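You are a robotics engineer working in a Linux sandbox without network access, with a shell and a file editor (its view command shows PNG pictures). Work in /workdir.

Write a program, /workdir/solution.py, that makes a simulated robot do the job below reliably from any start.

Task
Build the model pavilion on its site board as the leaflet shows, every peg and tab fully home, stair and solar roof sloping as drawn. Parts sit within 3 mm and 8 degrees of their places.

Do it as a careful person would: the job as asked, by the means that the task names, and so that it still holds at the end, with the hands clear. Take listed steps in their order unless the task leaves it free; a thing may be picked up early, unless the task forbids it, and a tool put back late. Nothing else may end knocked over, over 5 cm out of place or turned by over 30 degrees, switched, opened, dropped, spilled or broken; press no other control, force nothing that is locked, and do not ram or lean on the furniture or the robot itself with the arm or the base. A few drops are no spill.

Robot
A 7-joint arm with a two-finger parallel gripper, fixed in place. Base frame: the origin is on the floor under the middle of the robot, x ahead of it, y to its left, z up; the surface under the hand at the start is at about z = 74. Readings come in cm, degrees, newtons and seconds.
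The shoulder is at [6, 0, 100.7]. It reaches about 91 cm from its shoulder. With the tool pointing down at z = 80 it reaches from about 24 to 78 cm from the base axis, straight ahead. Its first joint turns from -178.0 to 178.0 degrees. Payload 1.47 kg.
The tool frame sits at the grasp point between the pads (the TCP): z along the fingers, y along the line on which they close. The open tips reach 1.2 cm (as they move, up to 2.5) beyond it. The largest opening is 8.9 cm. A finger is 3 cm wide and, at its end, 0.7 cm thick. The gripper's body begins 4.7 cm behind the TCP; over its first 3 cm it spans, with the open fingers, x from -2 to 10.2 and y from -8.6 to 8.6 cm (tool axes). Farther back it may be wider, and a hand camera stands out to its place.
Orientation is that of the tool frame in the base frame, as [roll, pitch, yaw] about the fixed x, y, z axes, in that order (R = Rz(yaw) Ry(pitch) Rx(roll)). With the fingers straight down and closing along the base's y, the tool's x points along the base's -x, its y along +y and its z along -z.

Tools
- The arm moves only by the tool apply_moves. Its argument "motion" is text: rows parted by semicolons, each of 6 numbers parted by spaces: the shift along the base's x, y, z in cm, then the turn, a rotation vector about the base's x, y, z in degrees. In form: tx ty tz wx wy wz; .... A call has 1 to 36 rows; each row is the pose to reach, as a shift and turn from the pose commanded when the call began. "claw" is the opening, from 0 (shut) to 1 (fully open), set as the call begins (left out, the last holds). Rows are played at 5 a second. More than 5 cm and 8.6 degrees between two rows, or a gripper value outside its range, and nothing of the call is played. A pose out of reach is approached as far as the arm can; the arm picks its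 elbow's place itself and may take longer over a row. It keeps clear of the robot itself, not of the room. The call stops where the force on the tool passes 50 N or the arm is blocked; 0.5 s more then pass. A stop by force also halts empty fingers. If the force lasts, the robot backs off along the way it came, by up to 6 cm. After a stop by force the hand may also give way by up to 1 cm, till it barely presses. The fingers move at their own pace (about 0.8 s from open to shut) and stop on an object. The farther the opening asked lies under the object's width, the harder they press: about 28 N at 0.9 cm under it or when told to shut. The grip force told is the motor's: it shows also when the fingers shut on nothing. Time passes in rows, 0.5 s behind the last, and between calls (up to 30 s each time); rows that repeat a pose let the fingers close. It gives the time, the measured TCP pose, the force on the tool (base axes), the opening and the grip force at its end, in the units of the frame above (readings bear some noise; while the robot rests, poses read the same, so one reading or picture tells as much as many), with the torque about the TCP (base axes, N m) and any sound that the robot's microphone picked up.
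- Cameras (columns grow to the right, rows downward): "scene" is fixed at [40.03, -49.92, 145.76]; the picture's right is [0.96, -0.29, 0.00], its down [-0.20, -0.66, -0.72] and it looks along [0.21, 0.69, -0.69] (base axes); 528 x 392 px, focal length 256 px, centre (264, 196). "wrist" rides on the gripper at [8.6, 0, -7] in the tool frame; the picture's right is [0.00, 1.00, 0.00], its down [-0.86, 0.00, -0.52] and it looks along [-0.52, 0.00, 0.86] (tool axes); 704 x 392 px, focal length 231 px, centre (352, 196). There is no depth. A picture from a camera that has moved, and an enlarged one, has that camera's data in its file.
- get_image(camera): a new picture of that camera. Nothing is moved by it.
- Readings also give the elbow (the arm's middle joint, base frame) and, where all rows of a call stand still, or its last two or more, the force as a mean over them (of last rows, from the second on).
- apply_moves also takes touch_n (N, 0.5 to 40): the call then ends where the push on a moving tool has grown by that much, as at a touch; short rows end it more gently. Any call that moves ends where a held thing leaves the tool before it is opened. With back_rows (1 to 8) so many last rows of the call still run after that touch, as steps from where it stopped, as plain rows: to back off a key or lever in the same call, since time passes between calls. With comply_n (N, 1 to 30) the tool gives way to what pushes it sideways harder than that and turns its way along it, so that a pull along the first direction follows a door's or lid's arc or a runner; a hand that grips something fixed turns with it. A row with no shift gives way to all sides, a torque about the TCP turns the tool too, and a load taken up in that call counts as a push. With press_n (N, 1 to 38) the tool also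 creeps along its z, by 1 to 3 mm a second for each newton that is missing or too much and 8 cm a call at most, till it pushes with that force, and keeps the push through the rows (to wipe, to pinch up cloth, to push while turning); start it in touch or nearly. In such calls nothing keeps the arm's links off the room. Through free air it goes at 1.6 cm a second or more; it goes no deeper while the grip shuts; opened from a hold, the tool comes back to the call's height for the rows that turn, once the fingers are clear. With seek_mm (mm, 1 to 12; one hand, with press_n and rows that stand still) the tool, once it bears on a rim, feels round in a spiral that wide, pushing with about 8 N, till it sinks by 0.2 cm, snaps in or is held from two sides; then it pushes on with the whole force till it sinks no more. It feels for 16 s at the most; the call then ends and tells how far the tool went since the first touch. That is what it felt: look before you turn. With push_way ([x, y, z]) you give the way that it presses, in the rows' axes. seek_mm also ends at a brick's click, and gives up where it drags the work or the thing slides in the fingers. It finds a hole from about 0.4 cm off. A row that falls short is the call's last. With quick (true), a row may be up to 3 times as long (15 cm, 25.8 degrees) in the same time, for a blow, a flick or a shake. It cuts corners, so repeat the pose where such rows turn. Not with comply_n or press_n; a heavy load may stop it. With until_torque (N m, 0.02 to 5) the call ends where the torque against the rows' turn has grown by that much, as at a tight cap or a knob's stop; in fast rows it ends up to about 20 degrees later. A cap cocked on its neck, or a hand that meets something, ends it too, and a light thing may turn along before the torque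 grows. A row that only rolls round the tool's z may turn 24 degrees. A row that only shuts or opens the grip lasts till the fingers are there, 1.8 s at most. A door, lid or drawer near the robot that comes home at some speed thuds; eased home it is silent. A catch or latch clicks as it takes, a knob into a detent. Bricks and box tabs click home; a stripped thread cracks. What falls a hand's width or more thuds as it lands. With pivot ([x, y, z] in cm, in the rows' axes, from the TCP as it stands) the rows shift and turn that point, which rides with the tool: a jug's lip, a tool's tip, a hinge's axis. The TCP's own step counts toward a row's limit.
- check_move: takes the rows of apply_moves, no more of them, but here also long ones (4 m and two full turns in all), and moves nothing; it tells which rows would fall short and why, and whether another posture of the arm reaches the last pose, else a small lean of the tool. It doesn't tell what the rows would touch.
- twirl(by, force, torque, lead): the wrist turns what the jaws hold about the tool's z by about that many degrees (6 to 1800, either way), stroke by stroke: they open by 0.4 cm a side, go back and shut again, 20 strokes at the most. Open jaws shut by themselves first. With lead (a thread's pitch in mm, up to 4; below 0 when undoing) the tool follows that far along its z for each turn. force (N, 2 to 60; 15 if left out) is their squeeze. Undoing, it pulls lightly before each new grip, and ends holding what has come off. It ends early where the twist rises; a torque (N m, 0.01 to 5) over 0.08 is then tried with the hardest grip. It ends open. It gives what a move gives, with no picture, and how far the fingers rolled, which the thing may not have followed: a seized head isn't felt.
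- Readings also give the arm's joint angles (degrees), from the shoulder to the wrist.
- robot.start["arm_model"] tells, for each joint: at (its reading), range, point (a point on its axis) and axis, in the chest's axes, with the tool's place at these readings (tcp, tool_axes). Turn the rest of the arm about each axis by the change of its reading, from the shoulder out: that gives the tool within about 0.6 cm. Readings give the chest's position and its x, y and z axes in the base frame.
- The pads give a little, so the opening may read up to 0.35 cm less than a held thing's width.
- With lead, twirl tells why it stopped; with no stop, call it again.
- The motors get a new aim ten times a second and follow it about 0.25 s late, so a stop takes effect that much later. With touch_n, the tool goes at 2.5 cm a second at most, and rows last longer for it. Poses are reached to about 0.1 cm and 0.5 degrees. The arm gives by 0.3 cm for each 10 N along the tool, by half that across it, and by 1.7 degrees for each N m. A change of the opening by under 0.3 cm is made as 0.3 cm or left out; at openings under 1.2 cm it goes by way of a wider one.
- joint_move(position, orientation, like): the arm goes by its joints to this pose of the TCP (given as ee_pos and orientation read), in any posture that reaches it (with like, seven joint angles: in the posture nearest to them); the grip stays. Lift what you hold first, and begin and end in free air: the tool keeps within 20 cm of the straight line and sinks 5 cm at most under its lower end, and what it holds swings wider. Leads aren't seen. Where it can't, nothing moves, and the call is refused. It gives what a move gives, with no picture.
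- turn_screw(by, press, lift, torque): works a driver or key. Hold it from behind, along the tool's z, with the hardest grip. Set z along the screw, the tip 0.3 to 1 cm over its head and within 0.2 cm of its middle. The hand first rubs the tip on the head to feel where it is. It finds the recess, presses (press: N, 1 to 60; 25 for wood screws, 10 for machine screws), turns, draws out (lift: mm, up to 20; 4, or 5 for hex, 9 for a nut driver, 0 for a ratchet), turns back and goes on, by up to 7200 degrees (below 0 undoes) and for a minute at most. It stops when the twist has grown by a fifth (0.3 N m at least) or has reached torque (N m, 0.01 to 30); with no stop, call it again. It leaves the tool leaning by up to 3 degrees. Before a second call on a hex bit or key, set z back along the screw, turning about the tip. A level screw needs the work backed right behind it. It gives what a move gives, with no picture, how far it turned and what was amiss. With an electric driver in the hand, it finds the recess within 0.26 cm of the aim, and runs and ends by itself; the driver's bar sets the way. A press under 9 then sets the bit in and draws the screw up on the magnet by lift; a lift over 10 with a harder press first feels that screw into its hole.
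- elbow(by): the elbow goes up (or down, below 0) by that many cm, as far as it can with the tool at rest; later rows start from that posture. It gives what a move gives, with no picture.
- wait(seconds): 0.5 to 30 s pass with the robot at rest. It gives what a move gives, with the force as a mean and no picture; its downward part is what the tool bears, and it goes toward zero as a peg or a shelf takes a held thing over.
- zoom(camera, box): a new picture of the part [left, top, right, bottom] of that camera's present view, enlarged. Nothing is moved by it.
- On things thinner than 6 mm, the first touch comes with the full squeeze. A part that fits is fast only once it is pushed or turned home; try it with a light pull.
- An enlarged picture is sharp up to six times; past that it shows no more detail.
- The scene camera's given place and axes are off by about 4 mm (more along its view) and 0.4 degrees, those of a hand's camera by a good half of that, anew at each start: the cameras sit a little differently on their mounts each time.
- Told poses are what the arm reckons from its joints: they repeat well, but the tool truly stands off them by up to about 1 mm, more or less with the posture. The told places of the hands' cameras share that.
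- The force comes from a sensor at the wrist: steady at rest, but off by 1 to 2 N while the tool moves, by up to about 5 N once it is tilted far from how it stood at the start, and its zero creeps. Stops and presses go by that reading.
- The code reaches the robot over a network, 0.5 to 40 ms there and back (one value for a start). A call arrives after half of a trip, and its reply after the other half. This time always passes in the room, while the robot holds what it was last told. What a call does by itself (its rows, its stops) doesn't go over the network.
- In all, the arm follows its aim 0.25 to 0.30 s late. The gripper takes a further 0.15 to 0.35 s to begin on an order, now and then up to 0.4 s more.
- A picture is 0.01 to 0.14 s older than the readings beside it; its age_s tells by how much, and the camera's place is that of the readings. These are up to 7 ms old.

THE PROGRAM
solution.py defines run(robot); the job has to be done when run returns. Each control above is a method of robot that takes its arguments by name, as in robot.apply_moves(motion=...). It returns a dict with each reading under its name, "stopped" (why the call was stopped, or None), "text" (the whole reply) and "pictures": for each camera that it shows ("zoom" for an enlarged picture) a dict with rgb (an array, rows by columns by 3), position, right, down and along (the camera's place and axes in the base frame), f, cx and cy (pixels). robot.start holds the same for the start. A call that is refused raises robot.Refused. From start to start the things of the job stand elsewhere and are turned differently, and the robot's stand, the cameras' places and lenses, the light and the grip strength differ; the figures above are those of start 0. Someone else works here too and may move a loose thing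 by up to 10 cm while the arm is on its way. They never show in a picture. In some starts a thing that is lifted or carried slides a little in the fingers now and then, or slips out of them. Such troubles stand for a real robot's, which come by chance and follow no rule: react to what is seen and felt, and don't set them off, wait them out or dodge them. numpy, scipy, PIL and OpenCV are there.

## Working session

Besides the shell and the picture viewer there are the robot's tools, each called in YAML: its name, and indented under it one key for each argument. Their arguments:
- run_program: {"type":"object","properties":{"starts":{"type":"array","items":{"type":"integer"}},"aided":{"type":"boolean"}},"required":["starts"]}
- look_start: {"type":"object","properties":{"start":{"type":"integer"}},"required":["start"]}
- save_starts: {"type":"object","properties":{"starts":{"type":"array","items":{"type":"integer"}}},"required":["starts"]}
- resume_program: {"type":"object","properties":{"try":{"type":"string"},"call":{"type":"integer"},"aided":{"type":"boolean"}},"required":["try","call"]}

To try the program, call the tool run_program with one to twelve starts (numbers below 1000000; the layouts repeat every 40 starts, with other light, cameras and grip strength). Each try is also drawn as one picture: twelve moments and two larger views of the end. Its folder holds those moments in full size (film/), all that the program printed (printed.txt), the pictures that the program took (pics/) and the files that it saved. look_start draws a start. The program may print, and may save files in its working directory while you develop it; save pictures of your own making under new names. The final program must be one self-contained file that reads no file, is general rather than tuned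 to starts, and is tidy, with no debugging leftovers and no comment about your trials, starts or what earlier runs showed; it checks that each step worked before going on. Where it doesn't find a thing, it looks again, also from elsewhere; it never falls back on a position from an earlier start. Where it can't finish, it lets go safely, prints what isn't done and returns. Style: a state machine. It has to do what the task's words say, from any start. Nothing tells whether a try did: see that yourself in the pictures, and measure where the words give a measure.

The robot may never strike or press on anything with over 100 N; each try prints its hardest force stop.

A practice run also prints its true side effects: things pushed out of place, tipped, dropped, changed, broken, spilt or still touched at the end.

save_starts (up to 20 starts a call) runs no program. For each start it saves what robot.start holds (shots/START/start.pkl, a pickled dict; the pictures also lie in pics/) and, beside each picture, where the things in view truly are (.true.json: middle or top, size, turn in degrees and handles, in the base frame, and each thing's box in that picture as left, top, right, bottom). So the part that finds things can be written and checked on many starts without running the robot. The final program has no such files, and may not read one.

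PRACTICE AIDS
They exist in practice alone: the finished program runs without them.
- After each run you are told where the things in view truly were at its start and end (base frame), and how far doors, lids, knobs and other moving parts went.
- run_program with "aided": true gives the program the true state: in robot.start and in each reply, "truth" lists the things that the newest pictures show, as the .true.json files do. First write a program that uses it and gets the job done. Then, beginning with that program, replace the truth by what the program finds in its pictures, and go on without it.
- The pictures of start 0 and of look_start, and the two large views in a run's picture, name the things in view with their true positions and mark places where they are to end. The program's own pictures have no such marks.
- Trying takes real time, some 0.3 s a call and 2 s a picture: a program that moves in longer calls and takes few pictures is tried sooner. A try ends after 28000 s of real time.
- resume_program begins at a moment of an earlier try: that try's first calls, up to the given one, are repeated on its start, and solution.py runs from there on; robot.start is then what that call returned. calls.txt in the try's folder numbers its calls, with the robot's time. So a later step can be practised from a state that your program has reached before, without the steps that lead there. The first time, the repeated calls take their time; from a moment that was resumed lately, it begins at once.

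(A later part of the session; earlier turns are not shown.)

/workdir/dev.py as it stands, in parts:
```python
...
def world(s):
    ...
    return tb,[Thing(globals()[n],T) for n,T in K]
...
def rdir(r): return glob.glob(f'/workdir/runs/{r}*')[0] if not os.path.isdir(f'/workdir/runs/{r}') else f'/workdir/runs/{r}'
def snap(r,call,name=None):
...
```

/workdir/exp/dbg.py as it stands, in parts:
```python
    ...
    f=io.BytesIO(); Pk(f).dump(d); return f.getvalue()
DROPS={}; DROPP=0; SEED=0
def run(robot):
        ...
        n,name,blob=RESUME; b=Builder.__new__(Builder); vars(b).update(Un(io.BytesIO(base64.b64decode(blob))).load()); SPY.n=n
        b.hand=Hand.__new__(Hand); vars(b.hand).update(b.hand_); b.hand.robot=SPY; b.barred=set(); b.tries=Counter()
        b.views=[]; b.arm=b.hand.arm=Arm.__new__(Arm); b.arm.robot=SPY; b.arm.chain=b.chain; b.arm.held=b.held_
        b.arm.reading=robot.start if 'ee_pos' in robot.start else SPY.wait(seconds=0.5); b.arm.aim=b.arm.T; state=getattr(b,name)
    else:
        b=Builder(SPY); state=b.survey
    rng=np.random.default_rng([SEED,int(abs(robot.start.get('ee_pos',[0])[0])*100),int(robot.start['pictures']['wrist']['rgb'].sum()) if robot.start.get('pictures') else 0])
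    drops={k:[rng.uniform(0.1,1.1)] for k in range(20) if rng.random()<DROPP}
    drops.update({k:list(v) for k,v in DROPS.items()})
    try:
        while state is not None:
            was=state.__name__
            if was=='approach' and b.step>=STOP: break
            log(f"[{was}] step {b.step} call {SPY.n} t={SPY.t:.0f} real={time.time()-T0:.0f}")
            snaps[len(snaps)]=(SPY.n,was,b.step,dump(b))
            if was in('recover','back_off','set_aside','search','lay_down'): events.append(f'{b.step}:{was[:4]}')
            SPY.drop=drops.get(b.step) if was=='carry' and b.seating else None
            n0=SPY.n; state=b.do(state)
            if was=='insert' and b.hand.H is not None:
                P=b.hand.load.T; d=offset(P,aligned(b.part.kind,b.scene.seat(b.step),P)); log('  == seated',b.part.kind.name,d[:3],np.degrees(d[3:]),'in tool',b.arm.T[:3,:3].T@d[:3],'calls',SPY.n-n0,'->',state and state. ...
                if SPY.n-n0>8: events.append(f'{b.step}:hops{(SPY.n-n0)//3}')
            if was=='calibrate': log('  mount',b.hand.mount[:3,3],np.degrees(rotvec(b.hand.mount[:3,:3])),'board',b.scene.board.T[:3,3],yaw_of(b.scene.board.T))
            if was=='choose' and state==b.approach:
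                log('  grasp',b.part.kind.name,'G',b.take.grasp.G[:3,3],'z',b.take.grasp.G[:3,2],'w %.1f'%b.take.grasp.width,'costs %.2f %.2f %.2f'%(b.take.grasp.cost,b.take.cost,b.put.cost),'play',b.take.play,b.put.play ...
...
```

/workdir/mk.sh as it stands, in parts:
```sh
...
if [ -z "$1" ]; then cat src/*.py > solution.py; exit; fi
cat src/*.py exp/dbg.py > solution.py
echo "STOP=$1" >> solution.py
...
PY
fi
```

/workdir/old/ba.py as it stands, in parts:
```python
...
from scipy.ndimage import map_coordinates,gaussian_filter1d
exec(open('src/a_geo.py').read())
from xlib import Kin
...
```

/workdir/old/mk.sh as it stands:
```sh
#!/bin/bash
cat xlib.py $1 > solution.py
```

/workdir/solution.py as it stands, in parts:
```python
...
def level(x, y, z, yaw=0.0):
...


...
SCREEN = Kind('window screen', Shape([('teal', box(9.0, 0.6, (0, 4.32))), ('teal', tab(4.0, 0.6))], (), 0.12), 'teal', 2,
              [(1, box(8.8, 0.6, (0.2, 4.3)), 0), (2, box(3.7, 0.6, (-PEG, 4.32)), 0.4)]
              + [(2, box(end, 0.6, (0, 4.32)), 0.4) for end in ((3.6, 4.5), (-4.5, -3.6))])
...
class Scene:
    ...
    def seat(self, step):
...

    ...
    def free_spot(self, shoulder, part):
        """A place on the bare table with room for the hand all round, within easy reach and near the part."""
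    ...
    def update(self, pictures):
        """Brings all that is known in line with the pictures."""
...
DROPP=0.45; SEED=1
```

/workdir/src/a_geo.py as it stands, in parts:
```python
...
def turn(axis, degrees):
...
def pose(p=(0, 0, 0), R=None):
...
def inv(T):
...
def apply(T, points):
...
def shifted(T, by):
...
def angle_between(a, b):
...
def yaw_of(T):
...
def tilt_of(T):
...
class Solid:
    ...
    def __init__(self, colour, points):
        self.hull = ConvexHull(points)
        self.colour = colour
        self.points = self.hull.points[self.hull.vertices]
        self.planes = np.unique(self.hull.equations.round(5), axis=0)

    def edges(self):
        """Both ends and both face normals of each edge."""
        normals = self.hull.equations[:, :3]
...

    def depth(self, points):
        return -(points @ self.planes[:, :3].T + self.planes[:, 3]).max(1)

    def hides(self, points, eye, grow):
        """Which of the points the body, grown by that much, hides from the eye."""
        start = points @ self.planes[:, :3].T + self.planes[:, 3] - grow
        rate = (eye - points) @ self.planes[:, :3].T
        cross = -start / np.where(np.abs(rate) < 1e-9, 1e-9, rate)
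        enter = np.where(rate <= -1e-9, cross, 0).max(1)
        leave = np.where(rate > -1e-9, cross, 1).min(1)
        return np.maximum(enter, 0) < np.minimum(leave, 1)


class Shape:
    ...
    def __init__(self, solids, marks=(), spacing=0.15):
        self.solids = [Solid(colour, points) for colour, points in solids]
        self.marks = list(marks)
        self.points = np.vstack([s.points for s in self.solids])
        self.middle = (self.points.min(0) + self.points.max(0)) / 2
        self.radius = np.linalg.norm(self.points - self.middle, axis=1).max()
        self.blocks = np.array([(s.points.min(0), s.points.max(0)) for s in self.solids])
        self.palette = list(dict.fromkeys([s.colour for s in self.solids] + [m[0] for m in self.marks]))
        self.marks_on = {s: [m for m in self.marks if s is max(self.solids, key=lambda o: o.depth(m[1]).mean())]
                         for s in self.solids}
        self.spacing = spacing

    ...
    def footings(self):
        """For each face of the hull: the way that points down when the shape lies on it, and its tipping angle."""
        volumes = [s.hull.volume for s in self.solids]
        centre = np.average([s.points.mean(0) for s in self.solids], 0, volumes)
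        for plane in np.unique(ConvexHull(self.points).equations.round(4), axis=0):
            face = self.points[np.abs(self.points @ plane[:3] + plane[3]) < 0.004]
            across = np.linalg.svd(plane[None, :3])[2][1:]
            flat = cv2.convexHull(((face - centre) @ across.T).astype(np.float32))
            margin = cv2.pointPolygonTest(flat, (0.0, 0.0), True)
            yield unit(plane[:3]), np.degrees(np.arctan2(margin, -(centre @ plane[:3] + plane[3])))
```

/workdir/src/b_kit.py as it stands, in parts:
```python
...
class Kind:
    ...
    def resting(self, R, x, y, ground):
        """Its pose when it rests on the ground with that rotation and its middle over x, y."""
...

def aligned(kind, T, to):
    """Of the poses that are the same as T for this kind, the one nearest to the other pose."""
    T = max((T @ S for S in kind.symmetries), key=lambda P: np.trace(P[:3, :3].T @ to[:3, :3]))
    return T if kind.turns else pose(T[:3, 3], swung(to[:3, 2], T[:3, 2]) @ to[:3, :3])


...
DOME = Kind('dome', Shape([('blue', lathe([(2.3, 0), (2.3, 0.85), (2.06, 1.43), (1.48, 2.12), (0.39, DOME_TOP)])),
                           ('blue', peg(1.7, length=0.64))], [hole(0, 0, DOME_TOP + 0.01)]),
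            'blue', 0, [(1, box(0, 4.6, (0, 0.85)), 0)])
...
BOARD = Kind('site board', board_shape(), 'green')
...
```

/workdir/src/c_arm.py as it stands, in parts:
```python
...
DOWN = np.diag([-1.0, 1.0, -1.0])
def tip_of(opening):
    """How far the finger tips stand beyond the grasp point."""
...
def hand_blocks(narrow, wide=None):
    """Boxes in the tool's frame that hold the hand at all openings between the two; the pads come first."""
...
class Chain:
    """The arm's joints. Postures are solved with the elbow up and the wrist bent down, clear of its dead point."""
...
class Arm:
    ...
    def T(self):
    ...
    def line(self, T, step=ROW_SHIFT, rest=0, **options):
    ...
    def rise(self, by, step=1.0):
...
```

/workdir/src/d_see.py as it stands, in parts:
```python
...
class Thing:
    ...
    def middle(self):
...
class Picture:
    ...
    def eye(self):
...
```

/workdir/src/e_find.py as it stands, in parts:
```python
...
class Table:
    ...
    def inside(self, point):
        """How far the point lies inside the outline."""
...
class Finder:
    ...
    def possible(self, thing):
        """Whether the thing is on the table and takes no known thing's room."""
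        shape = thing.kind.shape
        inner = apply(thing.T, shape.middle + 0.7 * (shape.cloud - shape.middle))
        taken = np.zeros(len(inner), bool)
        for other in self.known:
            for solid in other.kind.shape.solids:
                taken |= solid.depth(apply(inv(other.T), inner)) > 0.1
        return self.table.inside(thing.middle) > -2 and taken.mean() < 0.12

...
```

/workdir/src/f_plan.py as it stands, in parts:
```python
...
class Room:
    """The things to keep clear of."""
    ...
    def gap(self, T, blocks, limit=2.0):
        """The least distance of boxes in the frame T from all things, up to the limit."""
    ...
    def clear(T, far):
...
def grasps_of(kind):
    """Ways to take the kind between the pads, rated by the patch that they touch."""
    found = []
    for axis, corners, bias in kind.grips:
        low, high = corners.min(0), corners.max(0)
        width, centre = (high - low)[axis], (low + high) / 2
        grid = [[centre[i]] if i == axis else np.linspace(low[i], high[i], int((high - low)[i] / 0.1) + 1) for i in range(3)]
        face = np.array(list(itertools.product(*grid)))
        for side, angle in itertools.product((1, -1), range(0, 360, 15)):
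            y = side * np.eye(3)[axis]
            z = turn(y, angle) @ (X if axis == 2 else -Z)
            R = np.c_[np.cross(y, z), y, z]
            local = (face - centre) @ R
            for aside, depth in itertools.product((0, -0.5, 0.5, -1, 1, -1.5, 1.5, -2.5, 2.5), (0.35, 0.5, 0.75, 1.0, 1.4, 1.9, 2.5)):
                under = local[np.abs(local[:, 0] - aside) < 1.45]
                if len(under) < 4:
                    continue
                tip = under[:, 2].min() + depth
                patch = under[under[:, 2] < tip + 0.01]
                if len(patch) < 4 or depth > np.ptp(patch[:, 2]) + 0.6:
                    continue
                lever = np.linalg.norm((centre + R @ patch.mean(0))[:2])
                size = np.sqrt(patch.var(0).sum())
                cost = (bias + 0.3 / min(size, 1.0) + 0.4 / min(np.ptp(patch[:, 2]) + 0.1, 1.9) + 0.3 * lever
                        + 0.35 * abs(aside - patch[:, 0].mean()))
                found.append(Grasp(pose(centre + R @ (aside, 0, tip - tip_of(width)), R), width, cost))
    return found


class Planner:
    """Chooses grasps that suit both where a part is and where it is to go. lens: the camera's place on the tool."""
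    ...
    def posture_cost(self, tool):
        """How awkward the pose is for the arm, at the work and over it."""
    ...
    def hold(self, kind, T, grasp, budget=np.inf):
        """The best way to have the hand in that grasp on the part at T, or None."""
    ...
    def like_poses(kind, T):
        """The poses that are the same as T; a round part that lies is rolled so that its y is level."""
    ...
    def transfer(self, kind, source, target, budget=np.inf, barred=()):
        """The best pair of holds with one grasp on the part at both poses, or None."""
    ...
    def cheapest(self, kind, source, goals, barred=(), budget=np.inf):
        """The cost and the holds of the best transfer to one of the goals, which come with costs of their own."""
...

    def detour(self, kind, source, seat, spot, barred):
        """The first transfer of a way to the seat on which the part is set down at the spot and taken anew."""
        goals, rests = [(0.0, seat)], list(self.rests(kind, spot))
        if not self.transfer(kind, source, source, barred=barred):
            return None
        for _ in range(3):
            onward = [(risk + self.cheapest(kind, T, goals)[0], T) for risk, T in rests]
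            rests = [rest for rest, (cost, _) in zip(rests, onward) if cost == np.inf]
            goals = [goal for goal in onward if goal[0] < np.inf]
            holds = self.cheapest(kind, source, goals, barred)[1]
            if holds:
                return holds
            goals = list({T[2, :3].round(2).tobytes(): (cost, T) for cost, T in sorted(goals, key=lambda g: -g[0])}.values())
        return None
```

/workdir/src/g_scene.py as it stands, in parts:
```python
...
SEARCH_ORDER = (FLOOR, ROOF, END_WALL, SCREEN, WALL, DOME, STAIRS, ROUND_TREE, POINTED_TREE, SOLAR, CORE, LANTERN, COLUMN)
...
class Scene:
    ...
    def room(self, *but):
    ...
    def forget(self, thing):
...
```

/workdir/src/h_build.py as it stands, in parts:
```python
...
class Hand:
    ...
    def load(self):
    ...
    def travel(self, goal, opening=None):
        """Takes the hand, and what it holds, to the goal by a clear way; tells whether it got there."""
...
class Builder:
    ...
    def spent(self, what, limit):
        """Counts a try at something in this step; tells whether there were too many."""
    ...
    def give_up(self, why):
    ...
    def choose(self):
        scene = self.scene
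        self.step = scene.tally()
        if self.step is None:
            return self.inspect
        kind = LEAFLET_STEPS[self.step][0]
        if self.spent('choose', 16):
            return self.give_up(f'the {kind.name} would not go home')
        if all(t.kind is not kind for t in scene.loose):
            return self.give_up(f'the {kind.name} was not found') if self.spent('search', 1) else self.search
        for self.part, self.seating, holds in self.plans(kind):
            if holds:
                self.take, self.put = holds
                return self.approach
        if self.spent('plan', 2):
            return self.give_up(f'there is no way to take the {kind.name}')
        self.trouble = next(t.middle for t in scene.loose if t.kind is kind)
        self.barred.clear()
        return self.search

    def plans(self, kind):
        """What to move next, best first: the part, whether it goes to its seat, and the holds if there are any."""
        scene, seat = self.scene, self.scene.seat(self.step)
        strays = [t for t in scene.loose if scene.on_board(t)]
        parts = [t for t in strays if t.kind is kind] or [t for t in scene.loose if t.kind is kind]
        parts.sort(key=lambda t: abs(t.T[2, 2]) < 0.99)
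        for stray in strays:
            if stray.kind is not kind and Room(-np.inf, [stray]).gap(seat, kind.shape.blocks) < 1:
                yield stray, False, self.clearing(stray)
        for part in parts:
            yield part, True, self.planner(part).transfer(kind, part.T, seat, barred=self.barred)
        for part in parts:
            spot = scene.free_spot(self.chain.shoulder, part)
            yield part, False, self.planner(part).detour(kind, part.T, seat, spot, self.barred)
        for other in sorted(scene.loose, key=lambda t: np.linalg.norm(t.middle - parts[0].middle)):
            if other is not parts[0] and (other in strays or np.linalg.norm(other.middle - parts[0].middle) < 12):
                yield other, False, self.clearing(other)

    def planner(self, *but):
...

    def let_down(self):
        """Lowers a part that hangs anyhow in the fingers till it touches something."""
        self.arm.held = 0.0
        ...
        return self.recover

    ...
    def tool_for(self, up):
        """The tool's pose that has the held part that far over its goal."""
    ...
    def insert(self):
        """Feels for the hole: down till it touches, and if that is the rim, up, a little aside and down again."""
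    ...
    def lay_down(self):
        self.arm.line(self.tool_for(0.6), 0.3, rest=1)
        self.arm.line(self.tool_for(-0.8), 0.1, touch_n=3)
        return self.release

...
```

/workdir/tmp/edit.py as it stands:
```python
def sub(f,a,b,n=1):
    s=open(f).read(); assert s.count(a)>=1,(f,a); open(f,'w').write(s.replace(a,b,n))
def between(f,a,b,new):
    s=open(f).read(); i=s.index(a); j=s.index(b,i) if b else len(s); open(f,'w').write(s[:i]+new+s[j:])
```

```bash
cd /workdir && python3 - <<'E'
import sys; sys.path.insert(0,'tmp')
from edit import *
sub('src/a_geo.py','''        self.blocks = np.array([(s.points.min(0)''','''        self.centre = np.average([s.points.mean(0) for s in self.solids], 0, [s.hull.volume for s in self.solids])
        self.blocks = np.array([(s.points.min(0)''')
sub('src/a_geo.py','''        volumes = [s.hull.volume for s in self.solids]
        centre = np.average([s.points.mean(0) for s in self.solids], 0, volumes)
''','')
sub('src/a_geo.py','(face - centre)','(face - self.centre)')
sub('src/a_geo.py','-(centre @ plane[:3]','-(self.centre @ plane[:3]')
sub('src/a_geo.py','''    def hides(self, points, eye, grow):
        rays =''','''    def depth(self, points):
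        return np.max([solid.depth(points) for solid in self.solids], 0)

    def hides(self, points, eye, grow):
        rays =''')
between('src/e_find.py','        taken = np.zeros(len(inner), bool)','        return self.table.inside(thing.middle) > -2','''        taken = np.any([other.kind.shape.depth(apply(inv(other.T), inner)) > 0.1 for other in self.known], 0)
''')
sub('src/b_kit.py','''

def aligned(kind, T, to):''','''
    def tipped(self, T, axis):
        """The rest T tipped about a level axis, well short of where it would no longer fall back."""
        turns = [turn(axis, degrees) @ T[:3, :3] for degrees in range(0, 90, 2)]
        heights = [((self.shape.centre - self.shape.points) @ R[2]).max() for R in turns]
        brink = np.argmax(np.diff(heights, append=0) < 0)
        return self.resting(turns[int(0.8 * brink)], *apply(T, self.shape.middle)[:2], apply(T, self.shape.points)[:, 2].min())


def aligned(kind, T, to):''')
between('src/f_plan.py','    def detour(',None,'''    def detour(self, kind, source, seat, spot, barred):
        """The first transfer of a way to the seat on which the part is set down at the spot and taken anew."""
        goals, rests, tipped = [(0.0, seat)], list(self.rests(kind, spot)), []
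        if not self.transfer(kind, source, source, barred=barred):
            return None
        for _ in range(3):
            onward = [(risk + self.cheapest(kind, T, goals)[0], T) for risk, T in rests]
            rests = [rest for rest, (cost, _) in zip(rests, onward) if cost == np.inf]
            goals = [goal for goal in onward if goal[0] < np.inf]
            holds = self.cheapest(kind, source, goals, barred)[1]
            if holds:
                return holds
            goals = list({T[2, :3].round(2).tobytes(): (cost, T) for cost, T in sorted(goals, key=lambda g: -g[0])}.values())
            tipped += [(cost, kind.tipped(T, turn(Z, a)[0])) for cost, T in goals for a in yaw_of(T) + np.arange(0, 360, 45)]
        return self.cheapest(kind, source, tipped, barred)[1]

    def haul(self, part, table):
        """Two poses between which the shut finger tips, pressed on the part's top, draw it into the open; or None."""
        corners = apply(part.T, part.kind.shape.points)
        low, high = corners[:, 2].min(), corners[:, 2].max()
        sides = ConvexHull(corners[:, :2]).equations
        near = self.room.points[np.abs(self.room.points[:, 2] - low - 4) < 3.6]
        plumb = np.linspace(np.r_[part.middle[:2], high], np.r_[part.middle[:2], low], 40)
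        top = plumb[np.argmax(part.kind.shape.depth(apply(inv(part.T), plumb)) > 0)]

        def space(shift):
            return ((near - shift)[:, :2] @ sides[:, :2].T + sides[:, 2]).max(1).min(initial=3)

        shifts = [length * turn(Z, a)[0] for a in range(0, 360, 15) for length in (2, 4, 6)]
        shifts = [s for s in shifts if table.inside(top + s) > 4 and space(s) > space(0) + 0.5
                  and all(space(share * s) > min(space(0), 0.3) - 0.1 for share in (0.25, 0.5, 0.75))]
        for shift in sorted(shifts, key=lambda s: 0.1 * np.linalg.norm(s) - space(s)):
            for lean in (0, 25, 45):
                turns = [turn(Z, twist) @ turn(Y, -lean) @ DOWN for twist in range(0, 360, 30)]
                tools = [pose(top + 1.5 * np.sin(np.radians(lean)) * Z - tip_of(0) * R[:, 2], R) for R in turns]
                tools = [T for T in tools if all(self.room.gap(shifted(T, by), hand_blocks(0)) > 0.3
                                                 for by in (0, shift / 2, shift, 2 * Z, 5 * Z, shift + 3 * Z))]
                tool = min(tools, key=self.posture_cost, default=None)
                if tool is not None and self.posture_cost(tool) < np.inf:
                    return tool, shifted(tool, shift)
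        return None
''')
between('src/h_build.py',"        if self.spent('plan', 2):","    def plans(",'''        self.part = next(t for t in scene.loose if t.kind is kind)
        self.trouble = self.part.middle
        self.barred.clear()
        return self.give_up(f'there is no way to take the {kind.name}') if self.spent('plan', 4) else self.drag

''')
sub('src/h_build.py','''    def let_down(self):''','''    def drag(self):
        """Draws a part that can't be taken where it lies into the open, if that can be done."""
        arm, way = self.arm, self.planner(self.part).haul(self.part, self.scene.table)
        if way and self.hand.travel(shifted(way[0], 4 * Z), 0):
            if arm.line(shifted(way[0], -0.8 * Z), 0.25, touch_n=3):
                arm.line(shifted(arm.T, way[1][:3, 3] - way[0][:3, 3]), 0.3, press_n=4, push_way=[0, 0, -1])
            arm.rise(5)
            self.scene.forget(self.part)
        return self.search

    def let_down(self):''')
sub('exp/dbg.py',"'search','lay_down')","'search','lay_down','drag')")
E
timeout 550 python3 tmp/t9.py 13 16 7 12 2>&1 | cut -c1-200
```

```text
13 dome [-0. -0. -1.] w4.6 0>0 c1.7+0.0+0.5 seat 1s
13 dome [-0. -0.  1.] NONE 1s
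16 stair [-0. -0. -1.] w1.4 0>0 c2.5+0.1+0.3 seat 3s
16 stair [-1. -0. -0.] w2.1 44>44 c3.2+4.1+2.2 seat 0s
16 stair [ 1. -0. -0.] w2.1 44>45 c3.6+2.3+2.8 [-0. -0. -1.] | w1.4 0>0 c2.5+0.3+0.3 seat 64s
16 stair [-0.  -0.7  0.7] w1.8 33>55 c1.2+1.3+4.7 [ 0.3 -0.7 -0.6] | w1.4 52>0 c2.5+9.3+0.3 seat 79s
16 stair [ 0.  1. -0.] w1.8 30>40 c1.2+2.1+1.9 [-0.   0.3 -0.9] | w1.4 19>0 c2.5+1.7+0.3 seat 72s
16 stair [ 0.   0.3 -0.9] w2.1 24>14 c2.2+2.0+0.4 seat 3s
7 upper floor [-0. -0. -1.] w2.6 0>0 c0.5+0.1+0.0 seat 0s
7 upper floor [ 0.  -0.7  0.7] w2.6 27>43 c0.6+0.9+3.4 [ 0.3 -0.9 -0.4] | w2.6 26>45 c0.6+2.4+2.3 seat 5s
7 upper floor [-0.6 -0.   0.8] w2.6 56>34 c0.6+6.9+7.3 [-0.8  0.4 -0.4] | w2.6 29>45 c0.6+2.8+2.8 [-0. -0. -1.] | w2.6 0>0 c0.5+0.0+0.2 seat 14s
7 upper floor [-0. -0.  1.] w2.6 59>56 c1.5+5.9+4.6 [-0.3  0.9 -0.4] | w2.6 38>29 c0.6+2.7+1.5 seat 2s
12 roof [-0. -0. -1.] w4.6 0>0 c1.9+0.1+0.4 seat 0s
12 roof [-0. -0.  1.] NONE 0s
```

```bash
cd /workdir && cat > tmp/v7.py <<'E'
from dev import *
st=pickle.load(open('shots/1/start.pkl','rb')); chain=Chain(st); tb,K=world(1)
kind=DOME; pl=Planner(chain,np.array([8.6,0,-7]),Room(74,[t for t in K if t.kind is BOARD]))
print([( (-R[2]).round(2),round(t)) for R,t in kind.rests])
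src=kind.resting(kind.rests[1][0],50,-22,74); up=kind.resting(np.eye(3),50,-22,74)
T=kind.tipped(up,Y); print(tilt_of(T))
for g in grasps_of(kind):
    a=angle_between(g.G[:3,2],-Z)
    if 100<a<140 and g.G[1,1]>0 and g.G[0,2]>0:
        h=pl.hold(kind,src,g); hs=[pl.hold(kind,kind.tipped(up,turn(Z,b)[0]),g) for b in range(0,360,45)]
        print(round(a),g.G[:3,3],round(g.cost,1),h and round(h.cost,1),[h and round(h.cost,1) for h in hs if h])
E
python3 tmp/v7.py | head -30
```

```text
[(array([-0., -0., -1.]), 42), (array([-0., -0.,  1.]), 16)]
50.00000000000001
135 [-1.634  0.    -1.209] 3.0 2.9 []
135 [-1.528  0.    -1.103] 2.2 2.9 []
135 [-1.351  0.    -0.926] 1.7 2.9 []
135 [-1.175  0.    -0.75 ] 1.7 2.9 []
135 [-1.988  0.    -0.856] 3.2 2.9 []
135 [-1.882  0.    -0.75 ] 2.3 2.9 []
135 [-1.705  0.    -0.573] 1.8 3.1 []
135 [-1.528  0.    -0.396] 1.8 None []
135 [-1.281  0.    -1.563] 3.1 2.9 []
135 [-1.175  0.    -1.457] 2.3 2.9 []
135 [-0.998  0.    -1.28 ] 1.8 2.9 []
135 [-0.821  0.    -1.103] 1.8 2.9 []
135 [-2.341  0.    -0.502] 3.4 3.2 []
135 [-2.235  0.    -0.396] 2.5 None []
135 [-2.058  0.    -0.219] 2.0 None []
135 [-1.882  0.    -0.042] 2.0 None []
135 [-0.927  0.    -1.916] 3.3 2.9 []
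135 [-0.821  0.    -1.81 ] 2.5 2.9 []
135 [-0.644  0.    -1.633] 2.0 2.9 []
135 [-0.467  0.    -1.457] 2.0 2.9 []
135 [-2.429  0.     0.117] 4.2 None []
135 [-2.323  0.     0.223] 4.2 None []
135 [-2.146  0.     0.4  ] 4.2 None []
135 [-0.573  0.    -2.27 ] 4.2 2.9 []
135 [-0.467  0.    -2.164] 4.2 2.9 []
135 [-0.291  0.    -1.987] 4.2 2.9 []
120 [-1.925  0.    -0.687] 2.4 4.7 []
120 [-1.795  0.    -0.612] 1.9 4.7 []
```

```bash
cd /workdir && python3 - <<'E'
import sys; sys.path.insert(0,'tmp')
from edit import *
sub('src/a_geo.py','''        self.planes = np.unique(self.hull.equations.round(5), axis=0)
''','''        self.planes = np.unique(self.hull.equations.round(5), axis=0)
        wedges = self.hull.points[self.hull.simplices] - self.points[0]
        self.centre = self.points[0] + np.average(wedges.sum(1) / 4, 0, np.abs(np.linalg.det(wedges)))
''')
sub('src/a_geo.py','np.average([s.points.mean(0) for s in self.solids]','np.average([s.centre for s in self.solids]')
E
python3 tmp/v7.py | awk 'NR<3 || !/\[\]$/' | head; python3 - <<'E'
from dev import *
for k in SEARCH_ORDER: print(k.name,[((-R[2]).round(2).tolist(),round(t)) for R,t in k.rests])
E
timeout 550 python3 tmp/t9.py 13 2>&1 | cut -c1-200
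```

```text
[(array([-0., -0., -1.]), 48), (array([-0., -0.,  1.]), 13)]
55.99999999999999
105 [-2.307  0.     0.842] 2.7 None [np.float64(3.8), np.float64(4.3), np.float64(3.8), np.float64(3.9), np.float64(6.8), np.float64(8.2)]
105 [-2.162  0.     0.881] 2.7 None [np.float64(4.0), np.float64(4.5), np.float64(4.0), np.float64(4.2), np.float64(7.0), np.float64(8.4)]
105 [-2.304  0.     1.361] 5.2 None [np.float64(4.5), np.float64(3.1), np.float64(3.3), np.float64(3.0), np.float64(3.2), np.float64(6.0), np.float64(7.5)]
105 [-2.159  0.     1.399] 5.2 None [np.float64(4.5), np.float64(3.3), np.float64(3.8), np.float64(3.3), np.float64(3.5), np.float64(6.3), np.float64(7.7)]
upper floor [([-0.0, -0.0, -1.0], 80), ([0.0, -0.74, 0.67], 30), ([0.55, -0.0, 0.83], 17), ([-0.0, -0.0, 1.0], 17)]
roof [([-0.0, -0.0, -1.0], 85), ([-0.0, -0.0, 1.0], 23)]
yellow end wall [([-0.0, -0.0, -1.0], 4), ([-1.0, -0.0, -0.0], 83), ([0.0, -1.0, -0.0], 6)]
window screen [([-0.0, -0.0, -1.0], 4), ([0.0, -1.0, -0.0], 83), ([-0.0, -0.0, 1.0], 7), ([-1.0, -0.0, -0.0], 4)]
orange wall [([-0.0, -0.0, -1.0], 4), ([0.0, 1.0, -0.0], 83), ([-0.0, -0.0, 1.0], 6), ([-1.0, -0.0, -0.0], 6)]
dome [([-0.0, -0.0, -1.0], 48), ([-0.0, -0.0, 1.0], 13)]
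stair [([-0.0, -0.0, -1.0], 10), ([-1.0, -0.0, -0.0], 61), ([1.0, -0.0, -0.0], 61), ([-0.0, -0.67, 0.75], 29), ([0.0, 1.0, -0.0], 24), ([0.0, 0.34, -0.94], 7)]
round tree [([-0.0, -0.0, -1.0], 4), ([1.0, -0.0, -0.02], 6), ([0.95, -0.0, -0.3], 5)]
pointed tree [([-0.0, -0.0, -1.0], 4), ([0.97, -0.0, 0.23], 5)]
solar roof [([-0.0, -0.0, -1.0], 18), ([0.0, -0.22, 0.98], 59), ([-1.0, -0.0, -0.0], 26), ([1.0, -0.0, -0.0], 26), ([0.0, 1.0, -0.0], 20), ([-0.56, 0.0, -0.83], 15), ([0.56, -0.0, -0.83], 15), ([0.0, -1.0, -0.0], 9)]
lift core [([-0.0, -0.0, -1.0], 14), ([0.0, 1.0, -0.0], 43), ([1.0, -0.0, -0.0], 43), ([-0.0, -0.0, 1.0], 28)]
lantern [([-0.0, -0.0, -1.0], 10), ([1.0, -0.0, -0.08], 6), ([-0.0, -0.0, 1.0], 5), ([0.73, -0.0, 0.68], 4)]
column [([-0.0, -0.0, -1.0], 5), ([1.0, -0.0, -0.0], 6)]
13 dome [-0. -0. -1.] w4.6 0>0 c1.7+0.0+0.5 seat 1s
13 dome [-0. -0.  1.] NONE 10s
```

```bash
cd /workdir && cat >> tmp/v7.py <<'E'
print('---')
g=[g for g in grasps_of(kind) if abs(angle_between(g.G[:3,2],-Z)-120)<1]
for gg in [x for x in g if x.cost<2][:4]:
  for b in (0,90,180):
    T=kind.tipped(up,turn(Z,b)[0])
    for like in pl.like_poses(kind,T):
        tool=like@gg.G; lean=angle_between(tool[:3,2],-Z)
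        if lean<68 and abs(tool[2,1])<0.1:
            bl=hand_blocks(4.5,5.2); print(b,round(lean),tool[:3,0].round(1),'%.1f'%pl.posture_cost(tool),[round(pl.room.gap(tool,bl[i:i+1]),1) for i in range(0,len(bl))])
E
python3 tmp/v7.py | sed -n '/---/,$p' | sed 's/np.float64//g' | head -12
```

```text
---
0 64 [ 0.  -0.4  0.9] 2.4 [(0.6), (0.6), (1.6), (1.6), (2.0), (2.0), (2.0), (2.0), (2.0), (2.0), (2.0), (2.0), (0.8)]
90 64 [-0.4 -0.   0.9] inf [(0.6), (0.6), (1.6), (1.6), (2.0), (2.0), (2.0), (2.0), (2.0), (2.0), (2.0), (2.0), (1.3)]
180 64 [-0.   0.4  0.9] 0.8 [(0.6), (0.6), (1.6), (1.6), (2.0), (2.0), (2.0), (2.0), (2.0), (2.0), (2.0), (2.0), (1.3)]
0 64 [ 0.  -0.4  0.9] 2.4 [(0.5), (0.5), (1.4), (1.4), (2.0), (2.0), (2.0), (2.0), (2.0), (2.0), (2.0), (2.0), (0.8)]
90 64 [-0.4 -0.   0.9] inf [(0.5), (0.5), (1.4), (1.4), (2.0), (2.0), (2.0), (2.0), (2.0), (2.0), (2.0), (2.0), (1.2)]
180 64 [-0.   0.4  0.9] 0.8 [(0.5), (0.5), (1.4), (1.4), (2.0), (2.0), (2.0), (2.0), (2.0), (2.0), (2.0), (2.0), (1.2)]
0 64 [ 0.  -0.4  0.9] 2.4 [(0.4), (0.4), (1.3), (1.3), (2.0), (2.0), (2.0), (2.0), (2.0), (2.0), (2.0), (2.0), (0.8)]
90 64 [-0.4 -0.   0.9] inf [(0.4), (0.4), (1.3), (1.3), (2.0), (2.0), (2.0), (2.0), (2.0), (2.0), (2.0), (2.0), (1.1)]
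180 64 [-0.   0.4  0.9] 0.8 [(0.4), (0.4), (1.3), (1.3), (2.0), (2.0), (2.0), (2.0), (2.0), (2.0), (2.0), (2.0), (1.1)]
0 64 [ 0.   0.4 -0.9] 0.9 [(0.6), (0.6), (1.6), (1.6), (2.0), (2.0), (2.0), (2.0), (2.0), (2.0), (-3.9), (-0.0), (2.0)]
90 64 [ 0.4  0.  -0.9] inf [(0.6), (0.6), (1.6), (1.6), (2.0), (2.0), (2.0), (2.0), (2.0), (2.0), (-3.9), (0.0), (2.0)]
```

```bash
cd /workdir && python3 - <<'E'
import sys; sys.path.insert(0,'tmp')
from edit import *
sub('src/f_plan.py','''            tipped += [(cost, kind.tipped(T, turn(Z, a)[0])) for cost, T in goals for a in yaw_of(T) + np.arange(0, 360, 45)]
        return self.cheapest(kind, source, tipped, barred)[1]
''','''            tipped += [(cost, kind.tipped(T, turn(Z, a)[0])) for cost, T in goals for a in yaw_of(T) + np.arange(0, 360, 45)]
        tipped = [(cost + 3 * up, shifted(T, up * Z)) for cost, T in tipped for up in (0, 1.5, 3)]
        return self.cheapest(kind, source, tipped, barred)[1]   # let go on a slant, it falls into its rest
''')
sub('src/h_build.py',"self.tool_for(-0.8), 0.1, touch_n=3","self.tool_for(-0.5), 0.1, touch_n=3")
E
timeout 550 python3 tmp/t9.py 13 2>&1 | cut -c1-200; ./mk.sh 12 022_start9 894 choose; tail -c 300 solution.py | head -c 100
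```

```text
13 dome [-0. -0. -1.] w4.6 0>0 c1.7+0.0+0.5 seat 1s
13 dome [-0. -0.  1.] NONE 24s
AAAAAAAAAAAAAAAAAAAAAAAAAAADwP5R0lGKMBW1vdW50lGgaaBxLAIWUaB6HlFKUKEsBSwRLBIaUaBKJQ4C2VWUq+//vP5Ub/mm
```

```bash
cd /workdir && sed -i 's/for up in (0, 1.5, 3)\]/for up in (0, 2, 4)]/' src/f_plan.py && sed -i 's/int(0.8 \* brink)/int(0.87 * brink)/' src/b_kit.py && timeout 550 python3 tmp/t9.py 13 2>&1 | cut -c1-200; ./mk.sh 12 022_start9 894 choose
```

```text
13 dome [-0. -0. -1.] w4.6 0>0 c1.7+0.0+0.5 seat 1s
13 dome [-0. -0.  1.] w4.6 59>58 c1.9+4.7+3.8 [-0.9 -0.  -0.5] | w4.6 31>29 c2.7+1.6+1.4 seat 27s
```

resume_program:
  try: "022_start9"
  call: 894

```text
start 9: the program crashed; ended at 1313 s after 0 calls; force stops 0; side effects: none; picture: runs/023_start9/film.png
truly, at the start (base frame, cm): model site board middle [45.2, -4.4, 74.9], turned 91.0 degrees; grey lift core middle [25.3, 8.9, 76.5], turned 29.0 degrees; orange wall middle [34.2, 29.6, 76.9], turned -89.0 degrees; yellow end wall middle [35.7, -22.6, 77.2], turned -90.0 degrees; teal window screen middle [30.0, -26.2, 76.9], turned -90.0 degrees; round tree middle [41.2, 34.8, 76.8], turned -12.0 degrees; orange wall middle [34.3, 22.4, 76.9], turned -89.0 degrees; yellow end wall middle [35.7, -27.1, 77.2], turned -90.0 degrees; teal window screen middle [26.0, -26.2, 76.9], turned -90.0 degrees; round tree middle [35.1, 40.3, 76.8], turned 46.0 degrees; pointed tree middle [30.4, 5.6, 77.5], turned 146.0 degrees; red stair middle [27.4, -11.9, 76.8], turned -115.0 degrees; solar roof middle [47.4, -48.8, 75.1], turned 167.0 degrees; gold lantern middle [53.8, -35.2, 75.2], turned -19.0 degrees; white upper floor middle [55.2, 26.3, 76.5], turned -70.0 degrees; grey roof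 middle [51.4, -25.7, 74.9], turned 4.0 degrees
truly, at the end (base frame, cm): model site board middle [45.2, -4.4, 74.9], turned 91.0 degrees; grey lift core middle [44.5, -11.9, 77.1], turned 165.0 degrees; white column middle [44.2, 11.9, 74.6], turned -20.0 degrees; white column middle [30.7, -18.8, 74.6], turned -110.0 degrees; white column middle [39.6, 7.7, 78.5], turned -149.0 degrees; orange wall middle [39.7, -5.2, 77.7], turned -89.0 degrees; yellow end wall middle [35.1, -14.2, 75.6], turned 1.0 degrees; teal window screen middle [32.3, -12.5, 75.3], turned -82.0 degrees; round tree middle [41.2, 34.8, 76.8], turned -12.0 degrees; orange wall middle [46.5, -6.8, 76.1], turned -85.0 degrees; yellow end wall middle [43.8, -11.0, 78.7], turned 102.0 degrees; teal window screen middle [39.8, -7.0, 82.6], turned -89.0 degrees; round tree middle [35.1, 40.3, 76.8], turned 46.0 degrees; pointed tree middle [30.4, 5.6, 77.5], turned 146.0 degrees; red stair middle [60.4, 24.2, 77.4], turned -66.0 degrees; solar roof middle [47.4, -48.8, 75.1], turned 167.0 degrees
Traceback (most recent call last):
  File "solution.py", line 2168, in run
    rng=np.random.default_rng([SEED,int(abs(robot.start.get('ee_pos',[0])[0])*100),int(robot.start['pictures']['wrist']['rgb'].sum()) if robot.start.get('pictures') else 0])
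                                                                                       ~~~~~~~~~~~~~~~~~~~~~~~^^^^^^^^^
KeyError: 'wrist'
```

```bash
cd /workdir && python3 - <<'E'
import sys; sys.path.insert(0,'tmp')
from edit import *
sub('exp/dbg.py',"int(robot.start['pictures']['wrist']['rgb'].sum()) if robot.start.get('pictures') else 0","int(robot.start['pictures']['wrist']['rgb'].sum()) if 'wrist' in robot.start.get('pictures',{}) else 0")
sub('exp/dbg.py',"DROPS={}; DROPP=0; SEED=0","DROPS={}; DROPP=0; SEED=0; SCEN=None")
sub('exp/dbg.py',"            was=state.__name__\n","            if SCEN and state==b.choose:\n                state=next(script,None)\n                if state is None: break\n            was=state.__name__\n")
sub('exp/dbg.py',"    drops.update(","    script=SCEN and SCEN(b)\n    drops.update(")
E
cat > exp/scen1.py <<'E'
def show(b,kind): 
    for t in b.scene.loose:
        if t.kind is kind: print(kind.name,t.middle.round(1),'tilt %.0f'%tilt_of(t.T))
def SCEN(b):
    sc=b.scene
    part=[t for t in sc.loose if t.kind is SCREEN][0]
    goals=[(0,sc.board.T@pose((x,-11.1-0.75,-1.8+0.62),turn(X,12))) for x in (-4,0,4,8)]+[(0,sc.board.T@pose((x,y,-1.8+0.62),turn(Z,a)@turn(X,12))) for x,y,a in ((16.65,-1,90),(-11.65,-1,-90))]
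    goals=[g for g in goals if sc.room(part).gap(g[1],np.array([[[-5,-6,0],[5,-1.5,4]]]))>0.3 and sc.table.inside(apply(g[1],(0,-5,0)))>6]
    b.part,b.seating=part,False; b.take,b.put=b.planner(part).cheapest(SCREEN,part.T,goals)[1]
    yield b.approach
    show(b,SCREEN)
    for i in range(2):
        b.part=max([t for t in sc.loose if t.kind is SCREEN],key=lambda t:abs(t.T[2,1])); b.trouble=b.part.middle
        h=b.planner(b.part).transfer(SCREEN,b.part.T,b.part.T); print('takeable',bool(h))
        if h and i: break
        yield b.drag
        show(b,SCREEN)
    part=[t for t in sc.loose if t.kind is DOME][0]; spot=sc.free_spot(b.chain.shoulder,part)
    goals=[(0,DOME.resting(turn(Z,a)@turn(Y,100),*spot,sc.table.z+0.3)) for a in range(0,360,30)]
    b.part,b.seating=part,False; b.take,b.put=b.planner(part).cheapest(DOME,part.T,goals)[1]
    yield b.approach
    for i in range(3):
        show(b,DOME); part=[t for t in sc.loose if t.kind is DOME][0]
        if tilt_of(part.T)<10: break
        b.part,b.seating=part,False; b.take,b.put=b.planner(part).detour(DOME,part.T,sc.seat(13),sc.free_spot(b.chain.shoulder,part),())
        yield b.approach
E
./mk.sh 20; cat exp/scen1.py >> solution.py
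```

```text
(no output)
```

run_program:
  starts: [1,4]

```text
start 1: the program ran to its end; ended at 45 s after 71 calls; force stops 0; side effects: none; picture: runs/024_start1/film.png
truly, at the start (base frame, cm): model site board middle [38.5, 2.3, 74.9], turned -3.0 degrees; grey lift core middle [57.6, -8.0, 76.5], turned -46.0 degrees; white column middle [27.5, 36.0, 77.2], turned -90.0 degrees; white column middle [27.5, 31.0, 77.2], turned -90.0 degrees; white column middle [27.5, 26.0, 77.2], turned -90.0 degrees; white column middle [27.5, 21.0, 77.2], turned -90.0 degrees; orange wall middle [33.0, 35.0, 76.9], turned -90.0 degrees; yellow end wall middle [33.3, -21.5, 77.2], turned -91.0 degrees; teal window screen middle [27.5, -25.0, 76.9], turned -91.0 degrees; round tree middle [32.8, 51.6, 76.8], turned -72.0 degrees; orange wall middle [33.0, 27.8, 76.9], turned -90.0 degrees; yellow end wall middle [33.2, -26.0, 77.2], turned -91.0 degrees; teal window screen middle [23.5, -24.9, 76.9], turned -91.0 degrees; round tree middle [33.3, 44.9, 76.8], turned -82.0 degrees; pointed tree middle [48.7, 20.4, 77.5], turned -106.0 degrees; red stair middle [45.7, -38.8, 76.8], turned -160.0 degrees
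truly, at the end (base frame, cm): model site board middle [38.5, 2.3, 74.9], turned -3.0 degrees; grey lift core middle [57.6, -8.0, 76.5], turned -46.0 degrees; white column middle [27.5, 36.0, 77.2], turned -90.0 degrees; white column middle [27.5, 31.0, 77.2], turned -90.0 degrees; white column middle [27.5, 26.0, 77.2], turned -90.0 degrees; white column middle [27.5, 21.0, 77.2], turned -90.0 degrees; orange wall middle [33.0, 35.0, 76.9], turned -90.0 degrees; yellow end wall middle [33.3, -21.5, 77.2], turned -91.0 degrees; teal window screen middle [27.5, -25.0, 76.9], turned -91.0 degrees; round tree middle [32.8, 51.6, 76.8], turned -72.0 degrees; orange wall middle [33.0, 27.8, 76.9], turned -90.0 degrees; yellow end wall middle [33.2, -26.0, 77.2], turned -91.0 degrees; teal window screen middle [23.5, -24.9, 76.9], turned -91.0 degrees; round tree middle [33.3, 44.9, 76.8], turned -82.0 degrees; pointed tree middle [48.7, 20.4, 77.5], turned -106.0 degrees; red stair middle [45.7, -38.8, 76.8], turned -160.0 degrees
Traceback (most recent call last):
  File "solution.py", line 2175, in run
    state=next(script,None)
  File "solution.py", line 2207, in SCEN
    b.part,b.seating=part,False; b.take,b.put=b.planner(part).cheapest(SCREEN,part.T,goals)[1]
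                                 ^^^^^^^^^^^^
TypeError: cannot unpack non-iterable NoneType object

built 0 real 112 s

start 4: the program ran to its end; ended at 51 s after 84 calls; force stops 0; side effects: none; picture: runs/024_start4/film.png
truly, at the start (base frame, cm): model site board middle [34.6, 34.4, 74.9], turned 133.0 degrees; grey lift core middle [48.1, 41.2, 76.5], turned -58.0 degrees; white column middle [5.0, 53.9, 77.2], turned -50.0 degrees; white column middle [8.3, 50.1, 77.2], turned -50.0 degrees; white column middle [11.5, 46.3, 77.2], turned -50.0 degrees; white column middle [14.7, 42.5, 77.2], turned -50.0 degrees; orange wall middle [9.9, 56.7, 76.9], turned -50.0 degrees; yellow end wall middle [50.4, 22.3, 77.2], turned -49.0 degrees; teal window screen middle [48.5, 15.9, 76.9], turned -49.0 degrees; round tree middle [47.1, 57.0, 76.8], turned 134.0 degrees; orange wall middle [14.5, 51.2, 76.9], turned -50.0 degrees; yellow end wall middle [53.4, 18.9, 77.2], turned -49.0 degrees; teal window screen middle [45.4, 13.3, 76.9], turned -49.0 degrees; round tree middle [2.3, 63.6, 76.8], turned 142.0 degrees; pointed tree middle [37.4, 59.2, 77.5], turned -179.0 degrees; red stair middle [76.5, 32.5, 76.8], turned -165.0 degrees
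truly, at the end (base frame, cm): model site board middle [34.6, 34.4, 74.9], turned 133.0 degrees; grey lift core middle [48.1, 41.2, 76.5], turned -58.0 degrees; white column middle [5.0, 53.9, 77.2], turned -50.0 degrees; white column middle [8.3, 50.1, 77.2], turned -50.0 degrees; white column middle [11.5, 46.3, 77.2], turned -50.0 degrees; white column middle [14.7, 42.5, 77.2], turned -50.0 degrees; orange wall middle [9.9, 56.7, 76.9], turned -50.0 degrees; yellow end wall middle [50.4, 22.3, 77.2], turned -49.0 degrees; teal window screen middle [48.5, 15.9, 76.9], turned -49.0 degrees; round tree middle [47.1, 57.0, 76.8], turned 134.0 degrees; orange wall middle [14.5, 51.2, 76.9], turned -50.0 degrees; yellow end wall middle [53.4, 18.9, 77.2], turned -49.0 degrees; teal window screen middle [45.4, 13.3, 76.9], turned -49.0 degrees; round tree middle [2.3, 63.6, 76.8], turned 142.0 degrees; pointed tree middle [37.4, 59.2, 77.5], turned -179.0 degrees; red stair middle [76.5, 32.5, 76.8], turned -165.0 degrees
Traceback (most recent call last):
  File "solution.py", line 2175, in run
    state=next(script,None)
  File "solution.py", line 2207, in SCEN
    b.part,b.seating=part,False; b.take,b.put=b.planner(part).cheapest(SCREEN,part.T,goals)[1]
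                                 ^^^^^^^^^^^^
TypeError: cannot unpack non-iterable NoneType object

built 0 real 139 s
```

```bash
cd /workdir && python3 - <<'E'
import sys; sys.path.insert(0,'tmp')
from edit import *
between('exp/scen1.py','    goals=[(0,sc.board.T','    b.part,b.seating=part,False','''    goals=[]
    for host in [sc.board]+sc.racks:
        lo,hi=host.kind.shape.blocks[-1]; c=(lo+hi)/2
        for a,half in ((0,1),(90,0),(180,1),(270,0)):
            for x in (-4,0,4): goals.append((0,host.T@level(c[0],c[1],lo[2],a)@pose((x,-(hi-lo)[half]/2-0.75,0.62),turn(X,12))))
    goals=[g for g in goals if sc.room(part).gap(g[1],np.array([[[-5,-8,0],[5,-1.5,4]]]))>0.3 and sc.table.inside(apply(g[1],(0,-5,0)))>6]
''')
E
cat > tmp/v8.py <<'E'
from dev import *
exec(open('exp/scen1.py').read())
for r in ('024_start1','024_start4'):
    S=pickle.load(open(rdir(r)+'/dbg.pkl','rb'))['snaps']; print([s[:2] for s in S.values()])
    b=snap('022_start3' if r[-1]=='1' else '022_start9',[s[0] for s in pickle.load(open(rdir('022_start3' if r[-1]=='1' else '022_start9')+'/dbg.pkl','rb'))['snaps'].values() if s[1]=='choose'][0],'choose')
    class H: camera=b.camera
    b.hand=H; print(next(SCEN(b)),b.put.T[:3,3])
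E
python3 tmp/v8.py; ./mk.sh 20; cat exp/scen1.py >> solution.py
```

```text
[(0, 'survey'), (43, 'calibrate'), (71, 'take_stock')]Traceback (most recent call last):
  File "/workdir/tmp/v8.py", line 7, in <module>
    b.hand=H; print(next(SCEN(b)),b.put.T[:3,3])
                    ~~~~^^^^^^^^^
  File "<string>", line 13, in SCEN
TypeError: cannot unpack non-iterable NoneType object
```

```bash
cd /workdir && sed -i 's/    b.part,b.seating=part,False; b.take,b.put=b.planner(part).cheapest(SCREEN/    print(len(goals),"goals"); b.part,b.seating=part,False; b.take,b.put=b.planner(part).cheapest(SCREEN/; s/\[\[\[-5,-8,0\],\[5,-1.5,4\]\]\]/[[[-5,-8,2],[5,-1.5,4]]]/' exp/scen1.py; python3 tmp/v8.py 2>&1 | tail -5; ./mk.sh 20; cat exp/scen1.py >> solution.py
```

```text
9 goals
<bound method Builder.approach of <dev.Builder object at 0x7fd2f8557e00>> [55.715 12.744 74.655]
[(0, 'survey'), (49, 'calibrate'), (84, 'take_stock')]
9 goals
<bound method Builder.approach of <dev.Builder object at 0x7fd2f7dad950>> [48.907  9.768 74.631]
```

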